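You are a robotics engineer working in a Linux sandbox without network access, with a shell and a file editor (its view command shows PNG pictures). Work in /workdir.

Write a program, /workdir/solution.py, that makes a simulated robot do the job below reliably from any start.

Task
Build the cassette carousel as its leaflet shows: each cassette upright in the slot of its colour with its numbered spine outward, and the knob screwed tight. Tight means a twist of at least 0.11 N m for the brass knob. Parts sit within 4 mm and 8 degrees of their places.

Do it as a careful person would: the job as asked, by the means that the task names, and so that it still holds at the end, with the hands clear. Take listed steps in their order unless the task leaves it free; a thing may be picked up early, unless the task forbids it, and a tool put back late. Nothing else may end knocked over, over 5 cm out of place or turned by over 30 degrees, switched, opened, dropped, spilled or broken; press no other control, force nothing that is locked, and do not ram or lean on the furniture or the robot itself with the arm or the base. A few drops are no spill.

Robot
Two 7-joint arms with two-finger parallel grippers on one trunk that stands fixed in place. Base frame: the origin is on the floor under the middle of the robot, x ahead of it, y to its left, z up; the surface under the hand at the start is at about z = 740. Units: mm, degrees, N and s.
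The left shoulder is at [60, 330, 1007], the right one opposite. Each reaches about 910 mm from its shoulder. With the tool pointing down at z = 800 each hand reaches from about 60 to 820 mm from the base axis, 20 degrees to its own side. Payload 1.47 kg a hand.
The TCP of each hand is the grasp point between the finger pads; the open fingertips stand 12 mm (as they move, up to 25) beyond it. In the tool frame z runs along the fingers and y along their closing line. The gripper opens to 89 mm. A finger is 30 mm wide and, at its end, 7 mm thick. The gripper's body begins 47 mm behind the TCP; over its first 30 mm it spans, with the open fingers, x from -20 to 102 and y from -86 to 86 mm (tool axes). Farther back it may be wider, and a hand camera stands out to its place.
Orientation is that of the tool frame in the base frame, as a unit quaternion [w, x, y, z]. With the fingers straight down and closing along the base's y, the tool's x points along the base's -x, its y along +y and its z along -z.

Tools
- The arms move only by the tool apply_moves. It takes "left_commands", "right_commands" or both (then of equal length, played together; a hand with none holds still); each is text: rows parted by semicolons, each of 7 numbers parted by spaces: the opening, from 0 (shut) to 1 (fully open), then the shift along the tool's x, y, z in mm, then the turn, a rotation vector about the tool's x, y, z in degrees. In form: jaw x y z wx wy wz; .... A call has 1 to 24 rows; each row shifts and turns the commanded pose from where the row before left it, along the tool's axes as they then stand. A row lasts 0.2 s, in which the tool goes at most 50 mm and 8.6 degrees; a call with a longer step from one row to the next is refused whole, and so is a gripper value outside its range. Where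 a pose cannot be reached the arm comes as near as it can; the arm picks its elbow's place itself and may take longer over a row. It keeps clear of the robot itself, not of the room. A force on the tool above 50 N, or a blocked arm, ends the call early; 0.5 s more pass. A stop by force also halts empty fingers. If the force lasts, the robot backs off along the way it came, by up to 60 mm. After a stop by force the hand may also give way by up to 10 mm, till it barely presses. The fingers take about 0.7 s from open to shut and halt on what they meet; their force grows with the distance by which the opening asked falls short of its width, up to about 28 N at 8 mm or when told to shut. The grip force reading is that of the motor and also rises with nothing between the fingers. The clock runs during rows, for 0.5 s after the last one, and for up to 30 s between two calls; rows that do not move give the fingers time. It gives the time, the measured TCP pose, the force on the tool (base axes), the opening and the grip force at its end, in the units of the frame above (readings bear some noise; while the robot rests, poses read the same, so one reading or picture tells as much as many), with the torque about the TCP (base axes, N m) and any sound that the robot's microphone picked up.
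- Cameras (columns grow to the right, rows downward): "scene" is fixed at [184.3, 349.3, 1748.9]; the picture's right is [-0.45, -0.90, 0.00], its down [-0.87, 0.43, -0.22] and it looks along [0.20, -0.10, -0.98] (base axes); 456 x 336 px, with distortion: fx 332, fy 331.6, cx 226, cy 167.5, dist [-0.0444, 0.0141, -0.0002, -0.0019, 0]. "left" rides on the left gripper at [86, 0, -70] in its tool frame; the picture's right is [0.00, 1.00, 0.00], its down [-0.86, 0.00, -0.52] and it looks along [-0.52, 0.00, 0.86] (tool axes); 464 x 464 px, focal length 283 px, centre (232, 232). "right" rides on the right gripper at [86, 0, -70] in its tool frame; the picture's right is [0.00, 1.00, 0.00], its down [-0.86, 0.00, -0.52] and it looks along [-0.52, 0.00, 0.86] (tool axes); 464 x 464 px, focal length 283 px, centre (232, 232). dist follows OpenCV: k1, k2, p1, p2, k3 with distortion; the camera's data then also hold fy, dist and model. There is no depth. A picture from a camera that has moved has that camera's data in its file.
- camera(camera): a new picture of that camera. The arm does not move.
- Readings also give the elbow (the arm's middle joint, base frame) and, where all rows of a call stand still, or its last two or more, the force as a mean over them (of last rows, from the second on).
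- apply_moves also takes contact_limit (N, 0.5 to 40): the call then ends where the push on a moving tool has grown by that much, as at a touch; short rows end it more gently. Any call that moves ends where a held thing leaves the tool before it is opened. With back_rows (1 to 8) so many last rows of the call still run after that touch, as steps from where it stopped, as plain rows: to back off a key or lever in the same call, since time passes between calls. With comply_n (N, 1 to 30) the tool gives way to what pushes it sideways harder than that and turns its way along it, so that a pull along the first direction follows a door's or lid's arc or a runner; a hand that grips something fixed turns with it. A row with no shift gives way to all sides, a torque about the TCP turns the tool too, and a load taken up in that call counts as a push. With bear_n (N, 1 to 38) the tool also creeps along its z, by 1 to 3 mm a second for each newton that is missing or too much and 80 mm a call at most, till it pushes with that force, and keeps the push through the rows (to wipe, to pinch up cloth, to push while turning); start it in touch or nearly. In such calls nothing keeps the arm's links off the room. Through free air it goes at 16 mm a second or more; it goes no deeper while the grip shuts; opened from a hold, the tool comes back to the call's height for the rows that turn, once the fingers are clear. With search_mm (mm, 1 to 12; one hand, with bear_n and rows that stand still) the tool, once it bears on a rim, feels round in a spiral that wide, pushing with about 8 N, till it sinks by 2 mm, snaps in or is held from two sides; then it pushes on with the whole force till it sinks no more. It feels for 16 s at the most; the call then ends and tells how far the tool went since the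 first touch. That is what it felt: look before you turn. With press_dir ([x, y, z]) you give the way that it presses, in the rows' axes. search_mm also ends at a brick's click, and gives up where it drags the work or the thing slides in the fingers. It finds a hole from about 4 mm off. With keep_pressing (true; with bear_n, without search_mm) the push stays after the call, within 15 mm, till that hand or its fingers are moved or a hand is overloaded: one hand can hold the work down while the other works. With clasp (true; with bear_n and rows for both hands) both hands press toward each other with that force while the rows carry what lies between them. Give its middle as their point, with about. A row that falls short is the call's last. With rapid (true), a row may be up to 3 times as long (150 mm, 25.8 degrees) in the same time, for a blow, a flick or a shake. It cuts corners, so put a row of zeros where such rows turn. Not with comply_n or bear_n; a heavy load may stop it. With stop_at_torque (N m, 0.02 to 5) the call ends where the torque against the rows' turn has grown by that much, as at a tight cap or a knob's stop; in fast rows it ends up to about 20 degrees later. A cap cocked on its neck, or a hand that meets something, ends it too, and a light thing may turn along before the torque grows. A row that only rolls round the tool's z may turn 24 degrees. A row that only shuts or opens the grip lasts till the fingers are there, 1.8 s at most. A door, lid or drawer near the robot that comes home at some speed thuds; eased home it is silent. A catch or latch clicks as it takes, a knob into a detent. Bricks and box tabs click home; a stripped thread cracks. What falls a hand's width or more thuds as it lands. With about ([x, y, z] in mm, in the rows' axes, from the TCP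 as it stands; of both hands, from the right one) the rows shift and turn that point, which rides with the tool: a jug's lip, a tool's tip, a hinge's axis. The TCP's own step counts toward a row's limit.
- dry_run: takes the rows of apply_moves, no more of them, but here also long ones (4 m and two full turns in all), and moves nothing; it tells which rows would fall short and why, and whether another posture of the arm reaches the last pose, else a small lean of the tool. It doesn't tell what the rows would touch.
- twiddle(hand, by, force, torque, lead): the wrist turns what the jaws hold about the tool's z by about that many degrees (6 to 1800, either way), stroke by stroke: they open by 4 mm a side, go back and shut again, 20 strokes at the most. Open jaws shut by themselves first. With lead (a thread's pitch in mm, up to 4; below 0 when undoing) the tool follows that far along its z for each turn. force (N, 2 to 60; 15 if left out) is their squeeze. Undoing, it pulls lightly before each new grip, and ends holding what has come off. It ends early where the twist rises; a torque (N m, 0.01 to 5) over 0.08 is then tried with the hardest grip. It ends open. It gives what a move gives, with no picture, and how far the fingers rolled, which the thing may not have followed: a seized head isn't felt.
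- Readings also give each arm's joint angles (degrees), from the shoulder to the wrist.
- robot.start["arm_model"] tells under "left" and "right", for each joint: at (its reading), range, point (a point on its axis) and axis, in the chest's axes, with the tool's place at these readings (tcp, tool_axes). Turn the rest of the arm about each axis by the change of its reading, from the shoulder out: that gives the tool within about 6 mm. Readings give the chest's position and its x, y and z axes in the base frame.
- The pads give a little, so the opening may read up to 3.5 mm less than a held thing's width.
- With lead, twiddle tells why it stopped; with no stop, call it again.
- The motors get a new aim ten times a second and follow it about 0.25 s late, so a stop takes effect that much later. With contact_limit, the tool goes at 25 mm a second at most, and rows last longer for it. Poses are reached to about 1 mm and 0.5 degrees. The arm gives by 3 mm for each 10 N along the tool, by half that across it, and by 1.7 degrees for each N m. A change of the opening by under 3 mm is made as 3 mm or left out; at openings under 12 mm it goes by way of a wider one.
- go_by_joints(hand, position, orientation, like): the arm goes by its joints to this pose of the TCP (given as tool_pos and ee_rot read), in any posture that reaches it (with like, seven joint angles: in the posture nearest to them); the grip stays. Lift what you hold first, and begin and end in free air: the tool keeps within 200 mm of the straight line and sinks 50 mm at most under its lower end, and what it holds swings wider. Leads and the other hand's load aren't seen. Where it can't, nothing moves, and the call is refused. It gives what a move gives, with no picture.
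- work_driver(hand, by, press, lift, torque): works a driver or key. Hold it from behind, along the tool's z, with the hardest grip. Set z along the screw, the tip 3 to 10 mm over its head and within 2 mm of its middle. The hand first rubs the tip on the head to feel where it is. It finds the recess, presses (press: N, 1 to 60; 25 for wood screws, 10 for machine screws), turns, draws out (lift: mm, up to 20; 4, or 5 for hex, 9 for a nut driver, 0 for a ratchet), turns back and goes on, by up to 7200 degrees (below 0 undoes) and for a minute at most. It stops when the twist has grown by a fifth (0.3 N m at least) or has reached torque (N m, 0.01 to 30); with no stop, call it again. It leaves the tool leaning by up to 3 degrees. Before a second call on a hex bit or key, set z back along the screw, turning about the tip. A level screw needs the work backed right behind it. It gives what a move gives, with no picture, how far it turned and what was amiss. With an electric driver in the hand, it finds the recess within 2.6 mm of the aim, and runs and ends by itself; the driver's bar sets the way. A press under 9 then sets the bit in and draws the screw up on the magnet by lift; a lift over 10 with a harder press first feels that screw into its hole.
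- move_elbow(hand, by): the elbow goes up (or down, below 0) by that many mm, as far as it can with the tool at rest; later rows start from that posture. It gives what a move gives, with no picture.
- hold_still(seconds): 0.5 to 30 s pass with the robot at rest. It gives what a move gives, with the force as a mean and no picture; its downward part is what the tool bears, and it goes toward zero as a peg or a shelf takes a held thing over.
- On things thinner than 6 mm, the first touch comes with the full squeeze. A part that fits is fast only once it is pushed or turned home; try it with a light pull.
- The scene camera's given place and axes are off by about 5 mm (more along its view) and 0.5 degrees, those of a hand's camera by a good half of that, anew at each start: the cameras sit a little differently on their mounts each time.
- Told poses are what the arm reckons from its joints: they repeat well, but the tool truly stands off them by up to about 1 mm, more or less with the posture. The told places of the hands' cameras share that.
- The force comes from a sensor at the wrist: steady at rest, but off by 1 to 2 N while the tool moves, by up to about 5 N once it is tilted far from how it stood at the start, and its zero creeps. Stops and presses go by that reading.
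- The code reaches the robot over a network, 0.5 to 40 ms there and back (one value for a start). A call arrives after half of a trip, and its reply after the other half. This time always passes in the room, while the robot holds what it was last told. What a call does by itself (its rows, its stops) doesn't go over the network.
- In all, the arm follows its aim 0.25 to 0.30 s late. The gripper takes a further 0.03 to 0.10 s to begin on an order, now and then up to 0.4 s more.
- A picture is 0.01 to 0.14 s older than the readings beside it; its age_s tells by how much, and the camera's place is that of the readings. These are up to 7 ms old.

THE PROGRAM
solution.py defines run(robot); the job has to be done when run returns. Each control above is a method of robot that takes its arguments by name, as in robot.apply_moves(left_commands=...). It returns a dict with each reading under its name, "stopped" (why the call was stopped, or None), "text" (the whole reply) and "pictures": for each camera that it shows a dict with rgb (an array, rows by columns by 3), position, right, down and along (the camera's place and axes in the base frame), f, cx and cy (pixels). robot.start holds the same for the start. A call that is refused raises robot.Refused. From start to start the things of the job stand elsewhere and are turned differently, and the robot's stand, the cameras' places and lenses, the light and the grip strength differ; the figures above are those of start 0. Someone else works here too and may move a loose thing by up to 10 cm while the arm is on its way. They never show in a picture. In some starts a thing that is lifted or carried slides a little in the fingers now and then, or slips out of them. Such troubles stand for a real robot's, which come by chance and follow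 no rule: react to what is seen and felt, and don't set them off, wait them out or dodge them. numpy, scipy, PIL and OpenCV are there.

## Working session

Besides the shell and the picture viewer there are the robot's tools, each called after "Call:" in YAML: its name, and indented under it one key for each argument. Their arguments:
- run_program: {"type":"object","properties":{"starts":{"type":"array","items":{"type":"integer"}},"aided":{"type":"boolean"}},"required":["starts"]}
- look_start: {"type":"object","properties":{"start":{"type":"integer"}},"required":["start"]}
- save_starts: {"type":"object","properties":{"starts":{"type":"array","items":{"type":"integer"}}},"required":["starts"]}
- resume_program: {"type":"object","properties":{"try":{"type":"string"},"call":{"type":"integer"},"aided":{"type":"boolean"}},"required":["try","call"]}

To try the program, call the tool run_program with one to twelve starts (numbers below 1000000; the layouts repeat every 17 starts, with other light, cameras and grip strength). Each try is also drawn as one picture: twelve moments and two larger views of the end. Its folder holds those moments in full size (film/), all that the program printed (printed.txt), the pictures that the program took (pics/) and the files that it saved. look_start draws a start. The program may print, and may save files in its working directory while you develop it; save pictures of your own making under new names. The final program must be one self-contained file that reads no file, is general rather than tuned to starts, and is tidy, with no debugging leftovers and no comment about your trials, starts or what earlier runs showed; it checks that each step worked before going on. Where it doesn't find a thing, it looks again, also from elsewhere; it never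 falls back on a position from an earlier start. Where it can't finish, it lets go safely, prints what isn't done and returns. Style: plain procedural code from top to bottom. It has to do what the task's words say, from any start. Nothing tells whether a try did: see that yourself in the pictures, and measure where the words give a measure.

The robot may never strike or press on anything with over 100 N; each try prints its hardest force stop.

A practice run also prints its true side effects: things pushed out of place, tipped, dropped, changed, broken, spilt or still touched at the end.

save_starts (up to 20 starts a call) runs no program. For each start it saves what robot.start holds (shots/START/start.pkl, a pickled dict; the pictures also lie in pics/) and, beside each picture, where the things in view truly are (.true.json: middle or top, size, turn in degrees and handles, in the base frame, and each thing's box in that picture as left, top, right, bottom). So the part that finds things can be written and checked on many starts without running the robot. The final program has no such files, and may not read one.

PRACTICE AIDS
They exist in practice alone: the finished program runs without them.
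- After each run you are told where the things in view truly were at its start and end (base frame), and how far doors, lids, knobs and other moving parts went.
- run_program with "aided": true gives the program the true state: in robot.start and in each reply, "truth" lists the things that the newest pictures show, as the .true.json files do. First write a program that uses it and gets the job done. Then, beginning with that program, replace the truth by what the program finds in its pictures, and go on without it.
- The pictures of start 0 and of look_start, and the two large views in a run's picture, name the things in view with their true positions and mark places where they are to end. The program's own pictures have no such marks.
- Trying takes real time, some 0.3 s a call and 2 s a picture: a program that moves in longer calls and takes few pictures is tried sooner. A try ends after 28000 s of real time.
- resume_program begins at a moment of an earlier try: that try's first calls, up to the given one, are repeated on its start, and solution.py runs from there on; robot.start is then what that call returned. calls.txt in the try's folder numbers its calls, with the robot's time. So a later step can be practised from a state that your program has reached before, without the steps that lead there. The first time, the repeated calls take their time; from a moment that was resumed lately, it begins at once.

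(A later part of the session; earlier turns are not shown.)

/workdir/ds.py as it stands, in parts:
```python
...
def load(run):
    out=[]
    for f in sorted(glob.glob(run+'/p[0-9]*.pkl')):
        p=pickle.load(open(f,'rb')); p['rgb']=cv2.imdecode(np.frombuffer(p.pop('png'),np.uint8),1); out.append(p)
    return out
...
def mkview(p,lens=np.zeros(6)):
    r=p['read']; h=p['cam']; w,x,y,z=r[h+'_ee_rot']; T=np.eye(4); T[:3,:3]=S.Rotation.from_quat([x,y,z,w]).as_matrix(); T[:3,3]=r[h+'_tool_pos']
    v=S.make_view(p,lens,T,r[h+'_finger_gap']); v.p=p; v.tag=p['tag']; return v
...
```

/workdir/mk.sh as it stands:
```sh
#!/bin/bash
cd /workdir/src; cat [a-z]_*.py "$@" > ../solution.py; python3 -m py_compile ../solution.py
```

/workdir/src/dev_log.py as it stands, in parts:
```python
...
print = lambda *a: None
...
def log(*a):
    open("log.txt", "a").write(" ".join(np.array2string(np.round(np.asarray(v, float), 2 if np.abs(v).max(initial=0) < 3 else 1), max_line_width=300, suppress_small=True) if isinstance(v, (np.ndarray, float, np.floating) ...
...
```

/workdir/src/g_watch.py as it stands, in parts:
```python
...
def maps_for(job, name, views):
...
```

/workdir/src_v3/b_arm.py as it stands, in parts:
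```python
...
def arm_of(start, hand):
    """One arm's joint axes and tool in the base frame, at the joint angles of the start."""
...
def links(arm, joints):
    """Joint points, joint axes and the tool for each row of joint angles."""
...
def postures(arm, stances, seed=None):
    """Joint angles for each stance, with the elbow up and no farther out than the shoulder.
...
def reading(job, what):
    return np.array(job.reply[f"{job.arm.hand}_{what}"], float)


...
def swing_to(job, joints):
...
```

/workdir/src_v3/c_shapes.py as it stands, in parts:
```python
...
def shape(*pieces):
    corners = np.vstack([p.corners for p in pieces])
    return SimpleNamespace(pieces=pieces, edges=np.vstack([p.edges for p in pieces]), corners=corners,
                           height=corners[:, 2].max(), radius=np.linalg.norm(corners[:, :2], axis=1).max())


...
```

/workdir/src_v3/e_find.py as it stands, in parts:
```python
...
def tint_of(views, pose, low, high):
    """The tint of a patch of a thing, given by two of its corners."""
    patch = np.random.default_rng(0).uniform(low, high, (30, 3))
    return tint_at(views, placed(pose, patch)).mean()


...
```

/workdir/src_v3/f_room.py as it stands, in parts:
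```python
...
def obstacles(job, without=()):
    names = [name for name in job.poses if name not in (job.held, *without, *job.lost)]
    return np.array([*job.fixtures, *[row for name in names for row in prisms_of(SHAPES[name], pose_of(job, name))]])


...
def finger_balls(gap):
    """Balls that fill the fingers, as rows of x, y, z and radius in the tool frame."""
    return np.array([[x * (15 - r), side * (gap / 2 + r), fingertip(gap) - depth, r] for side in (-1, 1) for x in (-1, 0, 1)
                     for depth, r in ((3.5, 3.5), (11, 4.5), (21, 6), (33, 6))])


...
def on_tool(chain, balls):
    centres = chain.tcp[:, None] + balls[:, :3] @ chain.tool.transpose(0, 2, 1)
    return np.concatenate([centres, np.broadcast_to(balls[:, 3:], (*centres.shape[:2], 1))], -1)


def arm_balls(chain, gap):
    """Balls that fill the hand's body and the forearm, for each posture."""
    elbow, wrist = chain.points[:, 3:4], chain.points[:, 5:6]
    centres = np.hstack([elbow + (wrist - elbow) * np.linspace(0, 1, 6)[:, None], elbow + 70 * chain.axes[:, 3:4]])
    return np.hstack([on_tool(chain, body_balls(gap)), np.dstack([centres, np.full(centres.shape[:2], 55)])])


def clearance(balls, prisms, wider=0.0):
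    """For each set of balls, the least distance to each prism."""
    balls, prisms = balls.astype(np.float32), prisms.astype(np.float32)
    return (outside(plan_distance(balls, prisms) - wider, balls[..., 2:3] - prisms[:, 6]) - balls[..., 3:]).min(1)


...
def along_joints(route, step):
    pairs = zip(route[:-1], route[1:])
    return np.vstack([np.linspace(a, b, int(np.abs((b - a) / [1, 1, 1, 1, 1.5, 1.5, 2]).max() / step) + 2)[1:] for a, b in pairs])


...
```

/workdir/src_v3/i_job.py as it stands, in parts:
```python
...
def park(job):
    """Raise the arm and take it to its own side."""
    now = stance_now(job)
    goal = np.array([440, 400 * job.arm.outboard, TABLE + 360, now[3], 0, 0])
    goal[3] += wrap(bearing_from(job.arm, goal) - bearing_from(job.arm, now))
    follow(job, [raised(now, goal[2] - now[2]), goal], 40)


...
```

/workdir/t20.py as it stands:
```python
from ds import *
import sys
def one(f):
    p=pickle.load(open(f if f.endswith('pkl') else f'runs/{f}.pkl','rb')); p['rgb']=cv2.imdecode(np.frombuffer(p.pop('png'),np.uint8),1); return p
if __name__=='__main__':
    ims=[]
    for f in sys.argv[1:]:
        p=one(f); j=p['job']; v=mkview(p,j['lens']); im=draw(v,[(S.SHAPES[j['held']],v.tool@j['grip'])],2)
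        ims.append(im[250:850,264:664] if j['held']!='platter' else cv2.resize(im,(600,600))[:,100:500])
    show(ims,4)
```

```bash
cd /workdir && grep -v "  ! " runs/033_start19/log.txt | cut -c1-200
```

```text
  sunk [586.8 103.2 955. ] 120 [ 0.3 -2.6  1.2] [586.0, 103.0, 936.0] y-150.0 t0 z[920.0, 951.0]
  turned {'bear_n': 4, 'comply_n': 1} None [586.5 102.3 951.4] 192 [ 1.2 -0.7  4.2] [586.0, 102.0, 932.0] y-78.0 t0 z[917.0, 948.0]
  pull True [586.4 102.3 951.4] 192 [ 0.8 -0.7  1.5] [586.0, 102.0, 932.0] y-78.0 t0 z[917.0, 948.0]
  back [586.3 102.  952.2] 145 [0.2 0.3 1.1] [586.0, 102.0, 933.0] y-125.0 t0 z[917.0, 949.0]
  off False [586.1 101.6 959.9] 145 [0.  0.2 0. ] [586.0, 101.0, 941.0] y-125.0 t0 z[925.0, 956.0]
TRIAL 1 [-2.69 -0.2   0.  ] 2.7
  sunk [583.1 102.2 956.9] 120 [-0.1  0.1  1.6] [583.0, 102.0, 937.0] y-150.0 t0 z[922.0, 953.0]
  turned {'bear_n': 4, 'comply_n': 2} None [587.1 102.4 951.9] 192 [-0.3  1.4  4.4] [586.0, 102.0, 933.0] y-77.0 t0 z[917.0, 948.0]
  pull True [587.1 102.4 951.9] 192 [-1.1  0.6 -0.9] [586.0, 102.0, 933.0] y-77.0 t0 z[917.0, 948.0]
  back [586.6 102.3 952.5] 145 [ 1.6 -0.5 -0.1] [586.0, 102.0, 933.0] y-124.0 t0 z[918.0, 949.0]
  off False [586.6 102.3 960.5] 145 [-0.2  0.   0. ] [586.0, 102.0, 941.0] y-124.0 t0 z[925.0, 957.0]
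TRIAL 2 [1.66 2.12 0.  ] 2.7
  sunk [588.  105.1 956.6] 120 [-0.1  0.   1.6] [587.0, 105.0, 937.0] y-149.0 t0 z[922.0, 953.0]
  turned {'bear_n': 4, 'comply_n': 1} None [586.9 102.3 951.8] 191 [-0.8 -1.9  4.4] [586.0, 102.0, 932.0] y-77.0 t0 z[917.0, 948.0]
  pull True [586.9 102.3 951.8] 192 [ 0.2 -0.8  1.5] [586.0, 102.0, 932.0] y-77.0 t0 z[917.0, 948.0]
  back [587.  102.5 952.4] 145 [ 0.1 -1.   1.3] [586.0, 102.0, 933.0] y-124.0 t1 z[917.0, 949.0]
  off False [586.2 102.6 960. ] 145 [-0.1  0.1 -0.2] [586.0, 103.0, 941.0] y-124.0 t1 z[925.0, 956.0]
TRIAL 3 [-0.62  1.52  0.  ] 1.65
  sunk [585.9 103.5 953.3] 120 [ 0.6 -0.6  1.7] [586.0, 103.0, 934.0] y-149.0 t5 z[917.0, 951.0]
  turned {'bear_n': 4, 'comply_n': 2} None [586.8 102.3 951.7] 192 [-1.2 -0.7  4.7] [586.0, 102.0, 932.0] y-77.0 t0 z[917.0, 948.0]
  pull False [586.8 102.3 951.7] 192 [ 2.  -1.9 -3.4] [586.0, 102.0, 932.0] y-77.0 t0 z[917.0, 948.0]
TRIAL 4 [ 0.76 -1.43  0.  ] 1.62
  sunk [586.8 101.  957.4] 120 [0.1 0.  1.4] [586.0, 101.0, 937.0] y-149.0 t2 z[921.0, 954.0]
  turned {'bear_n': 4, 'comply_n': 1} None [584.8 100.2 957.2] 192 [-1.9  0.   5.3] [584.0, 100.0, 938.0] y-76.0 t1 z[922.0, 954.0]
  pull False [585.7 100.9 960.5] 192 [-0.1  0.  -0.1] [585.0, 101.0, 941.0] y-76.0 t1 z[925.0, 957.0]
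TRIAL 5 [-0.81 -0.26  0.  ] 0.86
  sunk [585.5 102.5 957.3] 120 [ 0.1 -0.1  1.6] [585.0, 102.0, 937.0] y-149.0 t1 z[922.0, 953.0]
  turned {'bear_n': 4, 'comply_n': 2} None [585.  101.7 957.2] 192 [-2.2 -0.3  4.8] [585.0, 101.0, 938.0] y-77.0 t1 z[922.0, 954.0]
  pull False [585.  102.3 961.4] 192 [-0.2  0.  -0.1] [585.0, 102.0, 942.0] y-77.0 t1 z[926.0, 958.0]
TRIAL 6 [ 0.04 -1.88  0.  ] 1.88
  sunk [587.  100.5 956.9] 120 [ 0.3 -0.3  1.7] [587.0, 100.0, 937.0] y-148.0 t1 z[922.0, 953.0]
  turned {'bear_n': 4, 'comply_n': 1} None [584.6 100.2 957.3] 192 [-1.7  0.7  3.8] [584.0, 100.0, 938.0] y-76.0 t2 z[921.0, 954.0]
  pull False [584.4 100.2 961.4] 192 [-0.2  0.  -0.1] [584.0, 100.0, 942.0] y-76.0 t2 z[926.0, 958.0]
TRIAL 7 [-1.14  2.08  0.  ] 2.38
  sunk [585.4 104.  957.1] 120 [ 0.  -0.2  1.5] [585.0, 104.0, 938.0] y-148.0 t1 z[922.0, 954.0]
  turned {'bear_n': 4, 'comply_n': 2} None [584.6 106.3 952.1] 192 [1.7 0.7 4.3] [584.0, 106.0, 932.0] y-77.0 t0 z[917.0, 948.0]
  pull True [584.6 106.3 952.1] 192 [0.7 0.2 1.3] [584.0, 106.0, 932.0] y-76.0 t0 z[917.0, 948.0]
  back [584.4 106.2 952.9] 145 [-0.1 -0.1  1.4] [584.0, 106.0, 933.0] y-123.0 t0 z[917.0, 948.0]
  off False [584.  106.4 960.5] 145 [-0.4 -0.1 -0.2] [584.0, 106.0, 941.0] y-123.0 t0 z[925.0, 956.0]
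TRIAL 8 [-0.56  1.61  0.  ] 1.71
  sunk [585.5 103.9 957.2] 120 [-0.2  0.   1.3] [585.0, 104.0, 937.0] y-148.0 t0 z[922.0, 953.0]
  turned {'bear_n': 4, 'comply_n': 1} None [584.7 106.4 951.9] 191 [1.1 0.5 5.5] [584.0, 106.0, 932.0] y-76.0 t0 z[917.0, 948.0]
  pull True [584.8 106.5 951.9] 192 [ 0.8 -0.5  1.1] [584.0, 106.0, 932.0] y-76.0 t0 z[917.0, 948.0]
  back [584.4 106.7 952.8] 145 [-0.3 -0.9  0.9] [584.0, 107.0, 933.0] y-122.0 t1 z[917.0, 949.0]
  off False [583.3 106.8 960.7] 145 [-0.3  0.1 -0.2] [583.0, 107.0, 941.0] y-122.0 t1 z[925.0, 956.0]
TRIAL 9 [1.07 1.2  0.  ] 1.61
  sunk [587.2 103.3 957.2] 120 [0.1 0.  1.7] [587.0, 103.0, 937.0] y-147.0 t0 z[922.0, 953.0]
  turned {'bear_n': 4, 'comply_n': 2} None [586.4 102.4 957.3] 191 [-2.1 -1.5  6.2] [586.0, 102.0, 938.0] y-76.0 t2 z[921.0, 954.0]
  pull False [586.6 103.5 960.4] 192 [-0.3  0.1  0.1] [586.0, 103.0, 941.0] y-76.0 t2 z[925.0, 957.0]
TRIAL 10 [0.38 1.27 0.  ] 1.32
  sunk [587.4 102.4 957.2] 120 [ 0.  -0.1  2. ] [587.0, 103.0, 937.0] y-147.0 t0 z[922.0, 953.0]
  turned {'bear_n': 4, 'comply_n': 1} None [584.6 102.1 957.1] 191 [-2.7 -0.5  5.5] [584.0, 102.0, 937.0] y-76.0 t1 z[922.0, 953.0]
  pull False [584.7 102.6 960.8] 192 [-0.3  0.1  0.1] [585.0, 102.0, 941.0] y-75.0 t1 z[925.0, 957.0]
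TRIAL 11 [ 0.   -1.36  0.  ] 1.36
  sunk [586.6 101.  956.9] 120 [-0.1 -0.2  1.4] [586.0, 101.0, 937.0] y-147.0 t0 z[922.0, 953.0]
  turned {'bear_n': 4, 'comply_n': 2} None [586.  100.5 957.1] 192 [-2.8 -0.3  5.7] [586.0, 101.0, 937.0] y-75.0 t1 z[922.0, 953.0]
  pull False [586.3 101.5 960.9] 192 [-0.3  0.1 -0.2] [586.0, 101.0, 941.0] y-75.0 t1 z[925.0, 957.0]
TRIAL 12 [-2.75  0.26  0.  ] 2.76
  sunk [582.9 102.9 957.1] 120 [ 0.1 -0.3  1.3] [583.0, 102.0, 937.0] y-147.0 t1 z[922.0, 953.0]
  turned {'bear_n': 4, 'comply_n': 1} None [581.  103.3 957.1] 192 [-2.1  0.8  5.1] [581.0, 103.0, 937.0] y-75.0 t1 z[922.0, 953.0]
  pull False [580.6 103.6 960.9] 192 [-0.3  0.  -0.2] [581.0, 103.0, 941.0] y-75.0 t1 z[925.0, 957.0]
TRIAL 13 [ 2.18 -0.54  0.  ] 2.25
  sunk [588.9 102.2 956.9] 120 [0.  0.  1.5] [589.0, 102.0, 937.0] y-147.0 t0 z[922.0, 953.0]
  turned {'bear_n': 4, 'comply_n': 2} None [587.7 101.  957. ] 191 [-1.5 -1.2  5.2] [587.0, 101.0, 938.0] y-75.0 t1 z[922.0, 953.0]
  pull False [588.2 101.9 960.9] 192 [-0.4  0.  -0.1] [588.0, 102.0, 941.0] y-75.0 t1 z[926.0, 957.0]
```

```bash
cd /workdir && cat > src/dev_x.py <<'EOF'
def _run(robot):
    job = SimpleNamespace(robot=robot, reply=robot.start, arm=arm_of(robot.start, "right"), held=None)
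    park(job); job.arm = arm_of(robot.start, "left")
    def to(q, tag):
        try: swing_to(job, np.array(q, float)); log(tag, 'ok', np.array(q,float), reading(job, 'joint angles')); return True
        except Trouble as t: log(tag, 'REFUSED', np.array(q,float), t)
    H=[13,-10,10,108,2,81,0]
    for a, b in (([21.6,52.8,-1.8,33.8,24.9,66.9,136.3],[22,49.2,-1.4,38.6,9.9,72.9,80.6]),
                 ([12.8,-7,-5.5,155.8,-11.3,-30.8,22.3],[1.7,-11.1,1.6,147.3,-33.9,7.1,-30.2]),
                 ([20.6,-1.2,1.1,156.2,37,-27.9,-19.5],[5.8,-5.2,6,150.7,52.5,14.2,-72.3]),
                 ([52.1,49.4,2.1,40.3,-16.8,103.5,-48.7],[56.2,39.1,.9,70.8,7.6,52.4,-41.1]),
                 ([-28,-20.9,16.3,122,-103.7,-18.4,59.1],[-17.1,-25.5,20.5,124.8,-77.4,10.4,5.7])):
        for q in along_joints([reading(job,'joint angles'), np.array(H,float), np.array(a)], 35.): to(q,'  way')
        if not to(b, 'TEST'):
            to((np.array(a)+b)/2, ' half'); to(b,' rest')
EOF
./mk.sh dev_log.py dev_x.py
```

```text
(no output)
```

Call:
run_program:
  starts: [25]
  aided: true

```text
start 25: the program ran to its end; ended at 53 s after 31 calls; force stops 0; side effects: none; picture: runs/034_start25/film.png
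truly, at the start (base frame, mm): carousel foot middle [749.0, 114.0, 831.0], turned 159.0 degrees; brass bearing middle [537.0, 365.0, 745.0], turned 67.0 degrees; carousel platter middle [743.0, -144.0, 763.0], turned -7.0 degrees; red cassette case middle [752.0, 348.0, 798.0], turned -90.0 degrees; orange cassette case middle [648.0, 302.0, 798.0], turned -90.0 degrees; yellow cassette case middle [752.0, 256.0, 798.0], turned -90.0 degrees; green cassette case middle [648.0, 394.0, 798.0], turned -90.0 degrees; teal cassette case middle [648.0, 256.0, 798.0], turned -90.0 degrees; blue cassette case middle [752.0, 302.0, 798.0], turned -90.0 degrees; purple cassette case middle [648.0, 348.0, 798.0], turned -90.0 degrees; pink cassette case middle [752.0, 394.0, 798.0], turned -90.0 degrees; carousel column middle [542.0, 95.0, 776.0], turned -65.0 degrees; carousel crown middle [506.0, -69.0, 750.0], turned -141.0 degrees; brass knob middle [862.0, 278.0, 755.0], turned 71.0 degrees; lantern post middle [555.0, -317.0, 828.0], turned -90.0 degrees; lantern post middle [555.0, -369.0, 828.0], turned 90.0 degrees
truly, at the end (base frame, mm): carousel foot middle [749.0, 114.0, 831.0], turned 159.0 degrees; brass bearing middle [537.0, 365.0, 745.0], turned 67.0 degrees; carousel platter middle [743.0, -144.0, 763.0], turned -7.0 degrees; red cassette case middle [752.0, 348.0, 798.0], turned -90.0 degrees; orange cassette case middle [648.0, 302.0, 798.0], turned -90.0 degrees; yellow cassette case middle [752.0, 256.0, 798.0], turned -90.0 degrees; green cassette case middle [648.0, 394.0, 798.0], turned -90.0 degrees; teal cassette case middle [648.0, 256.0, 798.0], turned -90.0 degrees; blue cassette case middle [752.0, 302.0, 798.0], turned -90.0 degrees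; purple cassette case middle [648.0, 348.0, 798.0], turned -90.0 degrees; pink cassette case middle [752.0, 394.0, 798.0], turned -90.0 degrees; carousel column middle [542.0, 95.0, 776.0], turned -65.0 degrees; carousel crown middle [506.0, -69.0, 750.0], turned -141.0 degrees; brass knob middle [862.0, 278.0, 755.0], turned 71.0 degrees; lantern post middle [555.0, -421.0, 828.0], turned 0.0 degrees; lantern post middle [555.0, -369.0, 828.0], turned 90.0 degrees
```

```bash
cd /workdir && grep -v "way ok" runs/034_start25/log.txt | cut -c1-200; grep -B1 TEST runs/034_start25/log.txt | grep way
```

```text
TEST ok [22.  49.2 -1.4 38.6  9.9 72.9 80.6] [22.  48.6 -1.3 39.8  9.8 72.2 80.5]
TEST ok [  1.7 -11.1   1.6 147.3 -33.9   7.1 -30.2] [  2.5 -11.1   0.6 147.3 -34.8   6.9 -29.6]
TEST ok [  5.8  -5.2   6.  150.7  52.5  14.2 -72.3] [  8.1  -5.3   3.8 150.9  52.3  13.8 -72.1]
TEST ok [ 56.2  39.1   0.9  70.8   7.6  52.4 -41.1] [ 55.8  39.    1.3  71.    7.5  52.3 -41.4]
TEST ok [-17.1 -25.5  20.5 124.8 -77.4  10.4   5.7] [-16.7 -25.4  20.2 124.8 -77.6  10.5   5.8]
  way ok [ 21.6  52.8  -1.8  33.8  24.9  66.9 136.3] [ 21.6  52.9  -1.7  33.7  24.9  67.  136.5]
  way ok [ 12.8  -7.   -5.5 155.8 -11.3 -30.8  22.3] [ 12.   -7.2  -4.8 155.9 -11.3 -30.6  22.4]
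  way ok [ 20.6  -1.2   1.1 156.2  37.  -27.9 -19.5] [ 13.6  -1.5   7.5 156.5  35.6 -27.4 -18.4]
  way ok [ 52.1  49.4   2.1  40.3 -16.8 103.5 -48.7] [ 51.5  48.5   3.4  42.  -17.7 102.7 -48. ]
  way ok [ -28.   -20.9   16.3  122.  -103.7  -18.4   59.1] [ -27.3  -21.    15.7  122.5 -102.7  -18.2   57.8]
```

```bash
cd /workdir/runs && echo "== 20"; grep -v -E "skin|stock" 031_start20/log.txt | grep -B12 -A3 "met something" | cut -c1-170; echo "== 26"; grep -v -E "skin|travel|sink|press" 031_start26/log.txt | awk '/DROP yellow/{f=1} f' | grep -E "DROP|TROUBLE|examined|regrasp|drag|rest |^== |stock.* 0\.[0-5]" | cut -c1-150; grep -E "pic .*(yellow|pink)" 031_start26/log.txt | cut -d' ' -f7- | uniq | head -20
```

```text
== 20
  travel [469.7 402.4 910.  260.    0.1   0.1] to [529.2 437.8 910.2 340.    0.    0. ] up 910. via 0 cost 124.5 least 22.7
  pic 96 call 777 pink [503.0, 454.0, 748.0] y68.0 t90 z[740.0, 757.0]
  travel [529.  437.4 909.6 -20.   -0.   -0.1] to [483.  452.8 918.7 140.   20.    0. ] up 909.6 via 2 cost 127.1 least 23.2
  pic 97 call 785 pink [503.0, 454.0, 748.0] y68.0 t90 z[740.0, 757.0]
  spine [] [1.26]
  examined pink 1.28 [503.2 453.8 749. ] lean 89.7 x [ 0.11 -0.99  0.01]
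    then pink 5.5 [483.2 -61.2 765.2 100.  -10.    0. ] 69 lean 0 tilt 80. tried 0
  regrasp pink -81.7 [492.6 452.8 766.8   6.6   0.    0.5] 69 lean -90 tilt -0.33 tried 0
  travel [482.2 455.  918.5 140.1  19.8   0.3] to [492.6 453.3 832.3   6.6   0.    0.5] up 918.5 via 2 cost 405.9 least 5.3
  pic 98 call 795
  relocate pink 1.36 [448.9 447.9 748.7] -83.3 moved [-0.14  0.36]
    ! apply_moves call 798  the force on the tool changed by as much as  [0.  0.1 0.1]
TROUBLE the hand met something on its way
  travel [ 493.2  453.3 1013.8    6.8    0.3    0.4] to [ 449.8  148.4 1080.   -25.     0.     0. ] up 1013.8 via 0 cost 389.3 least 5.5
  pic 99 call 804
  pic 100 call 807
== 26
DROP yellow from [586.6  47.7 906.6] foot [644.8  77.5]
TROUBLE released
  stock pink 0.96 0.28
  stock orange 0.97 0.29
  stock knob 0.92 0.15
  stock teal 1.1 0.35
  stock red 0.92 0.53
  stock crown 1.13 0.26
  examined yellow 1.28 [594.6  25.3 842.5] lean 26.6 x [-0.79 -0.61  0.07]
== yellow 428.6
  regrasp yellow 28.4 [579.9  10.2 850.2  35.5  50.  -26.2] 16.6 lean 0 tilt 54.4 tried 0
  rest yellow 0 [439.6 102.3 800.8  60.   53.6   0. ]
  examined yellow 0. [450.2 120.4 794.5] lean 0. x [0.5  0.86 0.  ]
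TROUBLE the yellow can't be found
  stock pink 0.98 0.26
  stock orange 0.97 0.33
  stock knob 0.87 0.48
  stock teal 1.09 0.39
  stock red 0.92 0.45
  stock yellow 1.12 0.56
  stock crown 1.17 0.31
== yellow 515.6
== orange 554.8
DROP orange from [581.6  90.8 956. ] foot [645.7  77.7]
TROUBLE released
  stock pink 0.97 0.47
  stock blue 0.75 0.56
  stock knob 0.9 0.3
  stock teal 1.06 0.56
  stock crown 1.14 0.16
  examined orange 1.1 [580.1  92.7 830.8] lean 0. x [-0.97  0.23  0.  ]
  examined orange 1.07 [580.2  92.7 830.7] lean 0. x [-0.97  0.23  0.  ]
== orange 678.7
== red 713.8
== pink 747.
DROP pink from [670.2 269.8 954.7] foot [645.5  76.7]
TROUBLE released
  stock teal 1.09 0.58
  stock knob 0.89 0.22
  stock crown 1.1 0.06
  stock purple 1.08 0.49
  examined pink 1.09 [771.5 151.1 765.7] lean 90.8 x [ 0.85  0.12 -0.51]
== pink 807.8
  drag pink [775.6 112.  818.7  40.   30.    0. ] [ 0. 70.  0.  0.  0.  0.]
  examined pink 1.34 [767.3 182.8 747.8] lean 89.9 x [ 0.99  0.12 -0.01]
  drag pink [761.7 218.9 784.3  60.   30.    0. ] [-30.3  17.5   0.    0.    0.    0. ]
  examined pink 1.32 [739.4 200.1 747.9] lean 89.8 x [0.99 0.12 0.  ]
  regrasp pink -42.8 [723.2 206.  770.5  70.3 -30.    0.1] 69 lean 0 tilt 59.8 tried 0
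  drag pink [748.1 165.5 783.4  40.   15.    0. ] [-30.3  17.5   0.    0.    0.    0. ]
  examined pink 1.23 [725.6 212.  748. ] lean 90. x [ 0.98 -0.18 -0.  ]
  regrasp pink -62.8 [723.7 201.6 765.9  79.6   0.   -0.1] 69 lean -90 tilt -0. tried 0
  rest pink -90 [445.  131.3 766.4 120.   -2.6  -0. ]
  examined pink 1.32 [441.3 139.4 747.7] lean 89.9 x [ 0.87  0.49 -0.  ]
  regrasp pink 0.85 [421.5 174.4 764.7 119.5   0.   -0. ] 69 lean 0 tilt 89.9 tried 0
  rest pink 0 [437.1  93.8 833.4  80.   89.8   0. ]
  examined pink 0. [439.7 110.4 794.5] lean 0. x [-0.98  0.18  0.  ]
TROUBLE the pink can't be found
  stock teal 1.09 0.37
  stock crown 1.18 0.23
  stock purple 1.05 0.58
  stock knob 0.86 0.29
== pink 1088.2
== purple 1134.5
== blue 1188.3
DROP blue from [683.7 218.8 921.1] foot [645.6  77.2]
TROUBLE released
  stock teal 1.07 0.56
  stock crown 1.13 0.16
  stock knob 0.91 0.13
  examined blue 1.08 [668.  196.4 797.3] lean 54.9 x [-0.72  0.22  0.65]
== blue 1254.4
  regrasp blue -39.8 [638.3 228.9 795.5 -46.3  60.  -29.6] 16.6 lean -90 tilt 18.6 tried 0
  regrasp teal 33.8 [538.5 258.4 807.6   0.2  50.    0. ] 16.6 lean 0 tilt 50. tried 0
TROUBLE a move was refused: it found no way there; nothing moved
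TROUBLE a move was refused: it found no way there; nothing moved
TROUBLE a move was refused: it found no way there; nothing moved
TROUBLE a move was refused: it found no way there; nothing moved
TROUBLE a move was refused: it found no way there; nothing moved
yellow [595.0, 23.0, 843.0] y-55.0 t26 z[788.0, 899.0]
yellow [449.0, 118.0, 821.0] y-30.0 t1 z[765.0, 876.0]
yellow [590.0, 40.0, 961.0] y-57.0 t1 z[906.0, 1015.0]
yellow [590.0, 41.0, 893.0] y-58.0 t1 z[838.0, 948.0]
pink [772.0, 149.0, 766.0] y-169.0 t91 z[740.0, 792.0]
pink [768.0, 181.0, 748.0] y38.0 t90 z[740.0, 757.0]
pink [740.0, 198.0, 748.0] y63.0 t90 z[740.0, 757.0]
pink [726.0, 210.0, 748.0] y57.0 t90 z[740.0, 757.0]
pink [440.0, 138.0, 774.0] y85.0 t90 z[765.0, 782.0]
pink [440.0, 109.0, 819.0] y80.0 t0 z[764.0, 874.0]
pink [647.0, 144.0, 962.0] y179.0 t0 z[907.0, 1016.0]
pink [647.0, 142.0, 893.0] y179.0 t0 z[838.0, 947.0]
```

```bash
cd /workdir/runs && awk '/drag knob/{f=1} f' 031_start19/log.txt | grep -E "TROUBLE|examined|regrasp|drag|rest |^== |rough|  ! " | cut -c1-150;  awk '/drag knob/{f=1} f' 031_start19/log.txt | grep -E "pic .*(knob)" | cut -d' ' -f7- | uniq; grep -E "^142[1-6] " 031_start19/trace.txt | cut -c1-100
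```

```text
  drag knob [710.7 108.  796.7 260.    0.    0. ] [35.  60.6  0.   0.   0.   0. ]
    ! apply_moves call 1423  the force on the tool changed by as much as  [-0.3  0.2  0.8]
TROUBLE the hand met something on its way
  rough knob 0.46 [710.8 106.4 755.5] 0.
  examined knob 0.66 [712.8 109.4 754. ] lean 75.9 x [ 0.03  0.24 -0.97]
  rough knob 0.32 [705.9 139.9 792.5] 0.
  rough knob 0.4 [ 332.1 -266.   755.8] 90.
  rough knob 0.37 [400.7 129.7 755.8] 90.
  rough knob 0.44 [713.5 110.6 758.8] 25.
  examined knob 0.63 [712.8 109.  753.6] lean 75.7 x [ 0.03  0.25 -0.97]
  rough knob 0.38 [706.6 141.5 796.2] 135.
== knob 2136.4
  regrasp knob 3.7 [764.3 155.6 774.4  37.6 -10.   19.4] 31.6 lean -12 tilt 53.1 tried 0
  drag knob [710.3 135.3 794.7 280.   60.    0. ] [60.6 35.   0.   0.   0.   0. ]
    ! apply_moves call 1492  the force on the tool changed by as much as  [-0.2  0.6 -0.9]
    ! apply_moves call 1493  the force on the tool changed by as much as  [ 0.   0.2 -0.9]
  examined knob 0.11 [743.3 120.6 758.5] lean 133.3 x [-0.34  0.6  -0.73]
TROUBLE the knob can't be found
  rough knob 0.46 [711.1 106.  755.5] 0.
  examined knob 0.64 [713.  108.5 754.1] lean 74.4 x [ 0.03  0.27 -0.96]
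  rough knob 0.31 [706.6 138.8 792.5] 0.
  rough knob 0.4 [777.  520.8 758.6] 50.
  examined knob 0.31 [778.1 527.2 757.9] lean 83.5 x [ 0.01  0.11 -0.99]
  rough knob 0.4 [ 332.3 -266.2  755.8] 90.
  examined knob 0.27 [ 332.  -260.2  770.1] lean 88.3 x [ 0.03 -0.   -1.  ]
  rough knob 0.46 [713.5 109.8 758.8] 25.
  examined knob 0.63 [713.1 108.4 754.1] lean 76. x [ 0.03  0.24 -0.97]
  rough knob 0.37 [706.8 140.6 796.2] 135.
== knob 2383.9
  regrasp knob 11.7 [744.3 184.8 774.3  60.8 -20.   19.2] 31.6 lean 0 tilt 53.5 tried 0
  drag knob [711.3 107.1 797.  260.    0.    0. ] [35.  60.6  0.   0.   0.   0. ]
    ! apply_moves call 1631  the force on the tool changed by as much as  [ 0.1  0.1 -0.2]
    ! apply_moves call 1632  the force on the tool changed by as much as  [-0.1  0.2 -0.9]
  examined knob 0.74 [722.8 137.9 755. ] lean 174.5 x [-1.   -0.    0.03]
  regrasp knob -109. [723.8 150.4 771.7 267.9  50.    1.9] 31.6 lean 90 tilt -34.8 tried 0
  rest knob 90 [469.  250.8 768.1 220.  -34.8  -0. ]
    ! apply_moves call 1675  the force on the tool changed by as much as  [-0.2  0.2 -1.2]
    ! apply_moves call 1676  the force on the tool changed by as much as  [ 0.1  0.4 -1.1]
  examined knob 0.8 [479.7 260.7 755. ] lean 96.5 x [-0.09 -0.07 -0.99]
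  regrasp knob 8.5 [488.  266.7 770.5  36.1 -20.   -0. ] 31.6 lean -12 tilt 64.5 tried 0
  rest knob -12 [444.9 -55.5 768.8  20.   64.5   0. ]
    ! apply_moves call 1714  the force on the tool changed by as much as  [ 0.1 -0.2 -0.9]
    ! apply_moves call 1715  the force on the tool changed by as much as  [ 0.  -0.2 -0.5]
  examined knob 1. [455.6 -51.2 755.5] lean 0. x [1. 0. 0.]
    ! apply_moves call 1755  the force on the tool changed by as much as  [ 0.8 -0.4 -1.5]
    ! twiddle call 1758 the twist at the wrist rose to the torque ask [ 0.  0. -1.]
== tightening the knob 2727.2
    ! twiddle call 1783 the twist at the wrist rose to the torque ask [ 0.   0.1 -0.7]
knob [712.0, 109.0, 755.0] y-29.0 t74 z[730.0, 780.0]
knob [713.0, 108.0, 755.0] y-30.0 t74 z[730.0, 780.0]
knob [479.0, 259.0, 782.0] y-51.0 t95 z[759.0, 805.0]
knob [458.0, -50.0, 781.0] y-97.0 t12 z[762.0, 801.0]
knob [587.0, 103.0, 959.0] y-77.0 t0 z[944.0, 975.0]
1421 2025.0 1913 go_by_joints [710.8 108.2 947.4] [-0.2  0.2 -0.5] gap 0.0 J [ 17.9  51.6   2.2  43.
1422 2026.3 1914 apply_moves [710.4 108.4 866.4] [-0.2  0.2 -1.1] gap 0.0 J [ 17.4  51.7   2.6  56.6
1423 2028.5 1917 apply_moves [710.7 107.4 838.5] [-0.3  0.2  0.8] gap 0.0 J [ 17.3  53.2   2.9  58.5
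1424 2030.3 1920 apply_moves [709.3 107.  957.7] [ 0.1  0.2 -1.3] gap 0.0 J [ 17.7  53.2   3.3  39.1
1425 2031.9 1921 go_by_joints [ 600.7  116.4 1058.2] [-0.1  0.3 -0.8] gap 0.0 J [ 16.3  21.6   5.9  
1426 2033.6 1923 go_by_joints [ 449.2  148.1 1080.4] [ 0.   0.2 -0.9] gap 0.0 J [ 18.6  -9.7   5.8 1
```

```bash
cd /workdir/runs && grep -B12 -E "examined (yellow|pink) 0\. " 031_start26/log.txt | cut -c1-120; grep -E "^79[5-9] " 031_start20/trace.txt | cut -c1-160; grep -v -E "skin|stock" 031_start20/log.txt | grep -A32 "met something" | grep -v " pic " | cut -c1-170; cd ..; cat > r2.py <<'EOF'
from t20 import *
np.set_printoptions(precision=1,suppress=True,linewidth=200)
start=pickle.load(open('shots/0/start.pkl','rb')); arm=S.arm_of(start,'left')
for f,st,gap,name in (('031_start20/p098',[492.6,453,785,6.6,0,.5],84,'pink'),('031_start19/p196',[710.7,107.4,838.5,260,0,0],0,'knob')):
    p=one(f); job=S.SimpleNamespace(**p['job'],arm=arm,reply=p['read'])
    q=S.postures(arm,np.array([st],float))[0]; ch=S.links(arm,q); B=np.hstack([S.on_tool(ch,S.finger_balls(gap)),S.arm_balls(ch,gap)])[0]; pr=S.obstacles(job,[name])
    D=S.clearance(B[:,None],pr); print(f,q)
    for i in np.argsort(D.min(1))[:5]: print('  ball',i-24,B[i],D[i].min(),pr[D[i].argmin()])
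EOF
./mk.sh dev_log.py; python3 r2.py
```

```text
  pic 40 call 344
  travel [496.4  93.2 955.6 -30.    0.    0.1] to [450.6 173.3 956.3  90.    0.    0. ] up 955.6 via 0 cost 0. least 96.
  pic 41 call 349
    skin 1.27 [ 0.  -0.1] [450.2 120.4 794.3] 0.09
    skin 0.4 [-0.04  0.01] [430.7 146.2 776.6] 89.7
    skin 0.4 [ 0.02 -0.03] [418.4 124.9 776.8] 90.6
    skin 0.17 [0.08 0.02] [416.2 121.5 804.8] 147.2
    skin 0.17 [0.08 0.02] [416.2 121.5 804.7] 147.1
    skin 0.17 [0.08 0.02] [416.2 121.5 804.7] 147.
    skin 0.18 [0.08 0.03] [414.9 122.1 808.7] 146.5
    skin 0.19 [ 0.12 -0.09] [371.  131.7 775.4] 84.7
    skin 0.05 [0.1  0.03] [381.  118.3 794.4] 65.
  examined yellow 0. [450.2 120.4 794.5] lean 0. x [0.5  0.86 0.  ]
--
  pic 101 call 756
  travel [486.5  83.1 956.6 -30.3   0.    0.1] to [440.4 163.3 956.4  90.    0.    0. ] up 956.6 via 0 cost 0. least 65.
  pic 102 call 761
    skin 1.34 [-0.1  -0.14] [439.7 110.4 794.3] 0.06
    skin 0.33 [-0.19 -0.19] [478.1  61.  796.7] 0.24
    skin 0.36 [-0.35 -0.35] [426.6  67.3 750.3] 89.2
    skin 0.04 [-0.03 -0.1 ] [473.7 115.7 819.2] 98.2
    skin 0.03 [-0.03 -0.1 ] [474.2 115.8 818.5] 98.
    skin 0.03 [-0.03 -0.1 ] [473.7 115.5 819.3] 98.3
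    skin 0.03 [-0.03 -0.1 ] [472.  113.6 819.7] 96.6
    skin 0.04 [-0.03 -0.1 ] [473.7 115.7 819.2] 98.2
    skin 0.04 [-0.04 -0.1 ] [470.  114.8 819.9] 99.1
  examined pink 0. [439.7 110.4 794.5] lean 0. x [-0.98  0.18  0.  ]
795 1108.4 1025 apply_moves [492.9 453.5 831.7] [ 0.1 -0.1  0.7] gap 83.6 J [  7.1   9.  -23.3 131.4   6.2  40.7 -13.8]
797 1109.5 1026 apply_moves [492.5 453.2 792.1] [ 0.1 -0.2  0.6] gap 83.6 J [  5.8  14.6 -21.6 132.3  10.2  34.9 -17.2]
798 1110.9 1027 apply_moves [493.3 453.8 782.4] [0.  0.1 0.1] gap 83.6 J [  5.4  15.8 -21.  132.8  11.3  32.8 -17.5]
799 1113.9 1029 apply_moves [ 493.2  453.3 1013.8] [-0.3  0.3  0.4] gap 83.6 J [  7.   -5.8 -22.1 115.3  -1.9  69.9  -7.5]
TROUBLE the hand met something on its way
  travel [ 493.2  453.3 1013.8    6.8    0.3    0.4] to [ 449.8  148.4 1080.   -25.     0.     0. ] up 1013.8 via 0 cost 389.3 least 5.5
  rough knob 0.73 [457.8 403.8 755.5] 0.
  travel [ 389.4  122.7 1037.9  -60.6   19.9   -0.2] to [439.6 353.6 916.9 250.    0.    0. ] up 1037.9 via 0 cost 0. least 57.2
  travel [439.5 353.4 916.8 250.   -0.   -0.2] to [510.3 413.  916.9  10.    0.    0. ] up 916.8 via 0 cost 0.14 least 44.3
  travel [510.1 413.3 916.7   9.9  -0.    0.1] to [442.1 422.5 923.7 130.   10.    0. ] up 916.7 via 2 cost 26.5 least 36.4
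    round [(0.77, 0), (0.85, 3), (0.76, 22), (0.68, 39), (0.52, 76), (0.41, 93), (0.5, 136), (0.52, 178)]
  examined knob 0.77 [457.5 403.3 755.5] lean 0. x [1. 0. 0.]
  rough knob 0.32 [523.4 454.6 772.5] 0.
  rough knob 0.53 [ 950.7 -161.9  755.8] 90.
  rough knob 0.53 [455.1 401.9 758.6] 50.
  travel [442.1 421.9 923.7 129.9  10.    0. ] to [436.9 351.8 919.9 250.    0.    0. ] up 923.7 via 2 cost 24.3 least 36.9
  travel [437.5 351.6 920.4 250.   -0.1  -0.1] to [507.6 411.2 919.9  10.    0.    0. ] up 920.4 via 0 cost 0. least 46.1
  travel [507.4 411.  920.1  10.    0.    0. ] to [439.4 420.7 926.8 130.   10.    0. ] up 920.1 via 2 cost 19.3 least 38.3
    round [(0.74, 0), (0.79, 3), (0.71, 30), (0.69, 40), (0.5, 78), (0.48, 101), (0.49, 137), (0.49, 178)]
  examined knob 0.74 [457.4 403.4 755.5] lean 0. x [1. 0. 0.]
  rough knob 0.72 [457.5 401.9 758.8] 25.
  travel [439.6 420.9 926.5 129.7   9.9   0. ] to [439.3 351.8 920.2 250.    0.    0. ] up 926.5 via 2 cost 21.2 least 37.7
  travel [439.2 351.8 920.  250.    0.2  -0.3] to [510.  411.2 920.2  10.    0.    0. ] up 920. via 0 cost 0. least 46.1
031_start20/p098 [[ 14.7  16.7 -30.2 132.5  15.8  34.1 -21. ]]
  ball 2 [484.6 522.  842.4  15. ] 5.6397705 [   0.  1542.7    0.  5000.  1000.     0.  3000. ]
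  ball 1 [485.4 514.9 824.5  13. ] 14.749023 [   0.  1542.7    0.  5000.  1000.     0.  3000. ]
  ball -4 [509.3 409.  774.9   3.5] 16.041317 [548.1 405.9   0.1  30.    2.9   0.  757.5]
  ball -12 [486.4 406.4 774.9   3.5] 16.23301 [453.1 417.4  78.7   0.    0.   15.8 771. ]
  ball 5 [500.5 385.  843.6  15. ] 17.64093 [548.7 347.3   0.4  34.5   8.3   0.  853. ]
031_start19/p196 [[ 18.9  52.8  -0.   59.3  -0.   67.9 -81.1]]
  ball 8 [683.1 112.3 907.5  22. ] 13.887856 [649.6  83.7  73.3   8.3  34.5   0.  886. ]
  ball 5 [684.1 112.1 896.5  15. ] 15.703447 [649.6  83.7  73.3   8.3  34.5   0.  886. ]
  ball 4 [691.  110.9 878.5  13. ] 16.67442 [649.6  83.7  73.3   8.3  34.5   0.  886. ]
  ball -1 [703.2  99.6 846.5   6. ] 19.507145 [649.6  83.7  73.3   8.3  34.5   0.  886. ]
  ball -2 [703.2  99.6 834.5   6. ] 19.507145 [649.6  83.7  73.3   8.3  34.5   0.  886. ]
```

```bash
cd /workdir && cat > r3.py <<'EOF'
from t20 import *
ims=[]
for f,name in (('031_start26/p039','yellow'),('031_start26/p040','yellow'),('031_start26/p100','pink'),('031_start26/p102','pink')):
    p=one(f); job=S.SimpleNamespace(**p['job']); v=mkview(p,job.lens); m=S.maps_for(job,name,[v])[0]
    ims.append(np.vstack([p['rgb'],np.uint8(np.clip(m,0,1)*255)])[::1,::1])
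    print(job.table_tint, S.tint_of([v],job.poses[name],(-28,-5,109),(28,5,109)))
im=np.hstack(ims); im=cv2.resize(im,None,fx=.65,fy=.65,interpolation=cv2.INTER_AREA)
w=np.hstack([one('031_start20/p097')['rgb'],one('031_start20/p099')['rgb'],one('031_start20/p100')['rgb']]); w=cv2.resize(w,(im.shape[1],402))
cv2.imwrite('v/m.png',np.vstack([im,w])[...,::-1])
EOF
python3 r3.py
```

```text
(0.23822707128356868+0.16165752376217157j) (0.1426078938563665+0.22448232995699938j)
(0.23822707128356868+0.16165752376217157j) (0.09056247175174911+0.15530281883880975j)
(0.23822707128356868+0.16165752376217157j) (0.0055785317062970845-0.009047711312431648j)
(0.23822707128356868+0.16165752376217157j) (0.04214855513672587-0.04278961925977728j)
```

View /workdir/v/m.png

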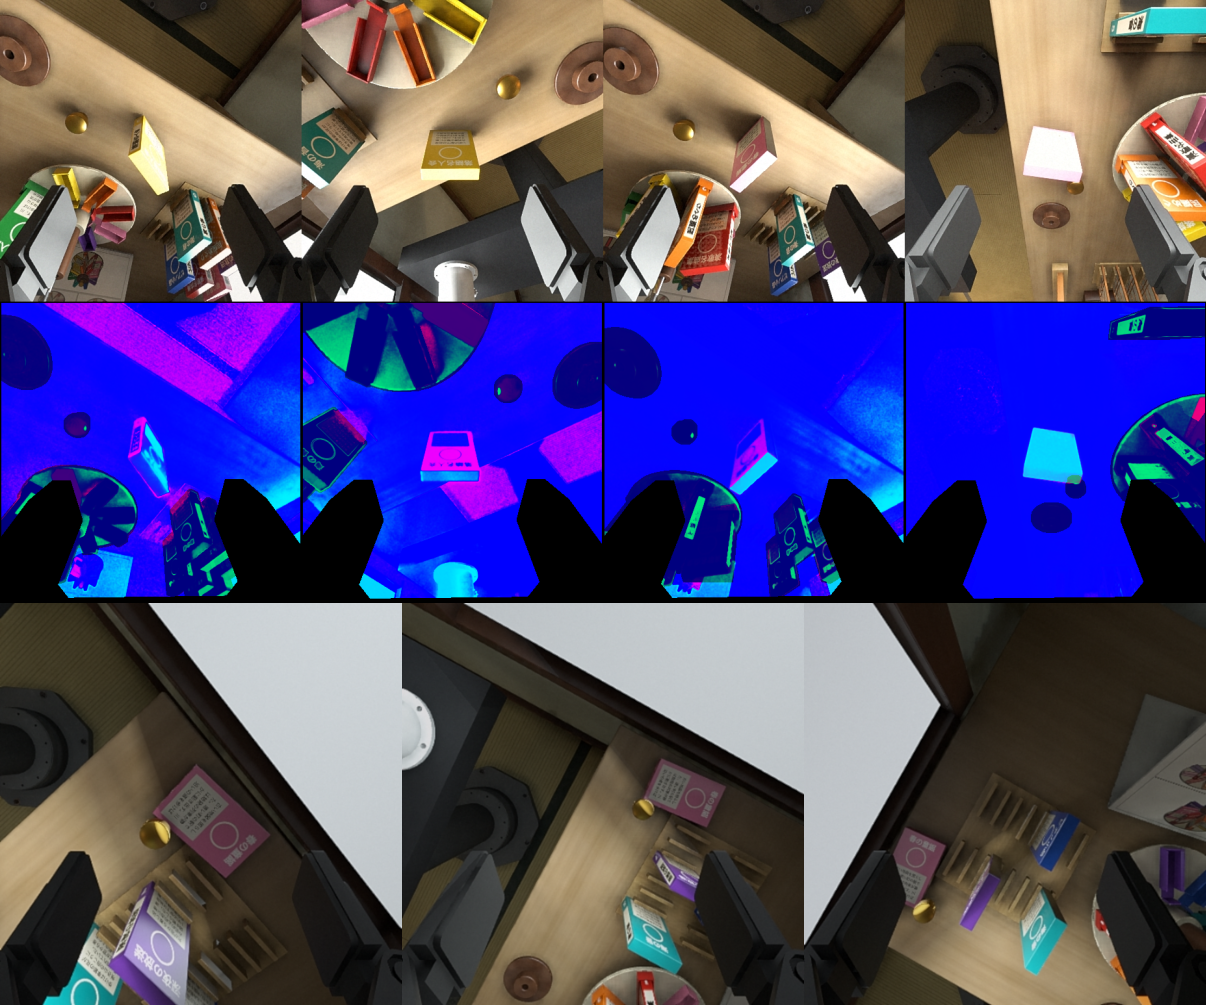

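```bash
cd /workdir && cat runs/0{29,30,31}*/log.txt | grep skin | tr -d '[]' | awk '$2>0.75{c=($3>$4)?$3:$4; if(c<0.14) print $2, c, int($5), int($6), int($7)}' | sort -k3,4n | awk '{k=int($3/4)" "int($4/4); if(k!=p) print; p=k}' | tr '\n' ';'; cat ed.py
```

```text
1.34 -0.1 439 110 794;1.32 0.09 441 139 747;0.77 -0.09 449 124 747;1.27 0. 450 120 794;0.76 0.09 487 -101 774;0.96 -0.16 543 255 798;1.03 -0. 548 304 798;1.07 -0.1 597 256 798;0.76 -0.03 648 303 797;0.95 -0.05 648 448 798;0.96 -0.04 648 447 798;0.95 -0.11 701 302 797;def sub(f,a,b,n=1):
    s=open('/workdir/src/'+f).read(); assert s.count(a)>=1,(f,a); assert n==0 or s.count(a)==n,(f,a,s.count(a)); open('/workdir/src/'+f,'w').write(s.replace(a,b))
def between(f,a,b,new):
    s=open('/workdir/src/'+f).read(); i=s.index(a); j=s.index(b,i) if b else len(s); open('/workdir/src/'+f,'w').write(s[:i]+new+s[j:])
```

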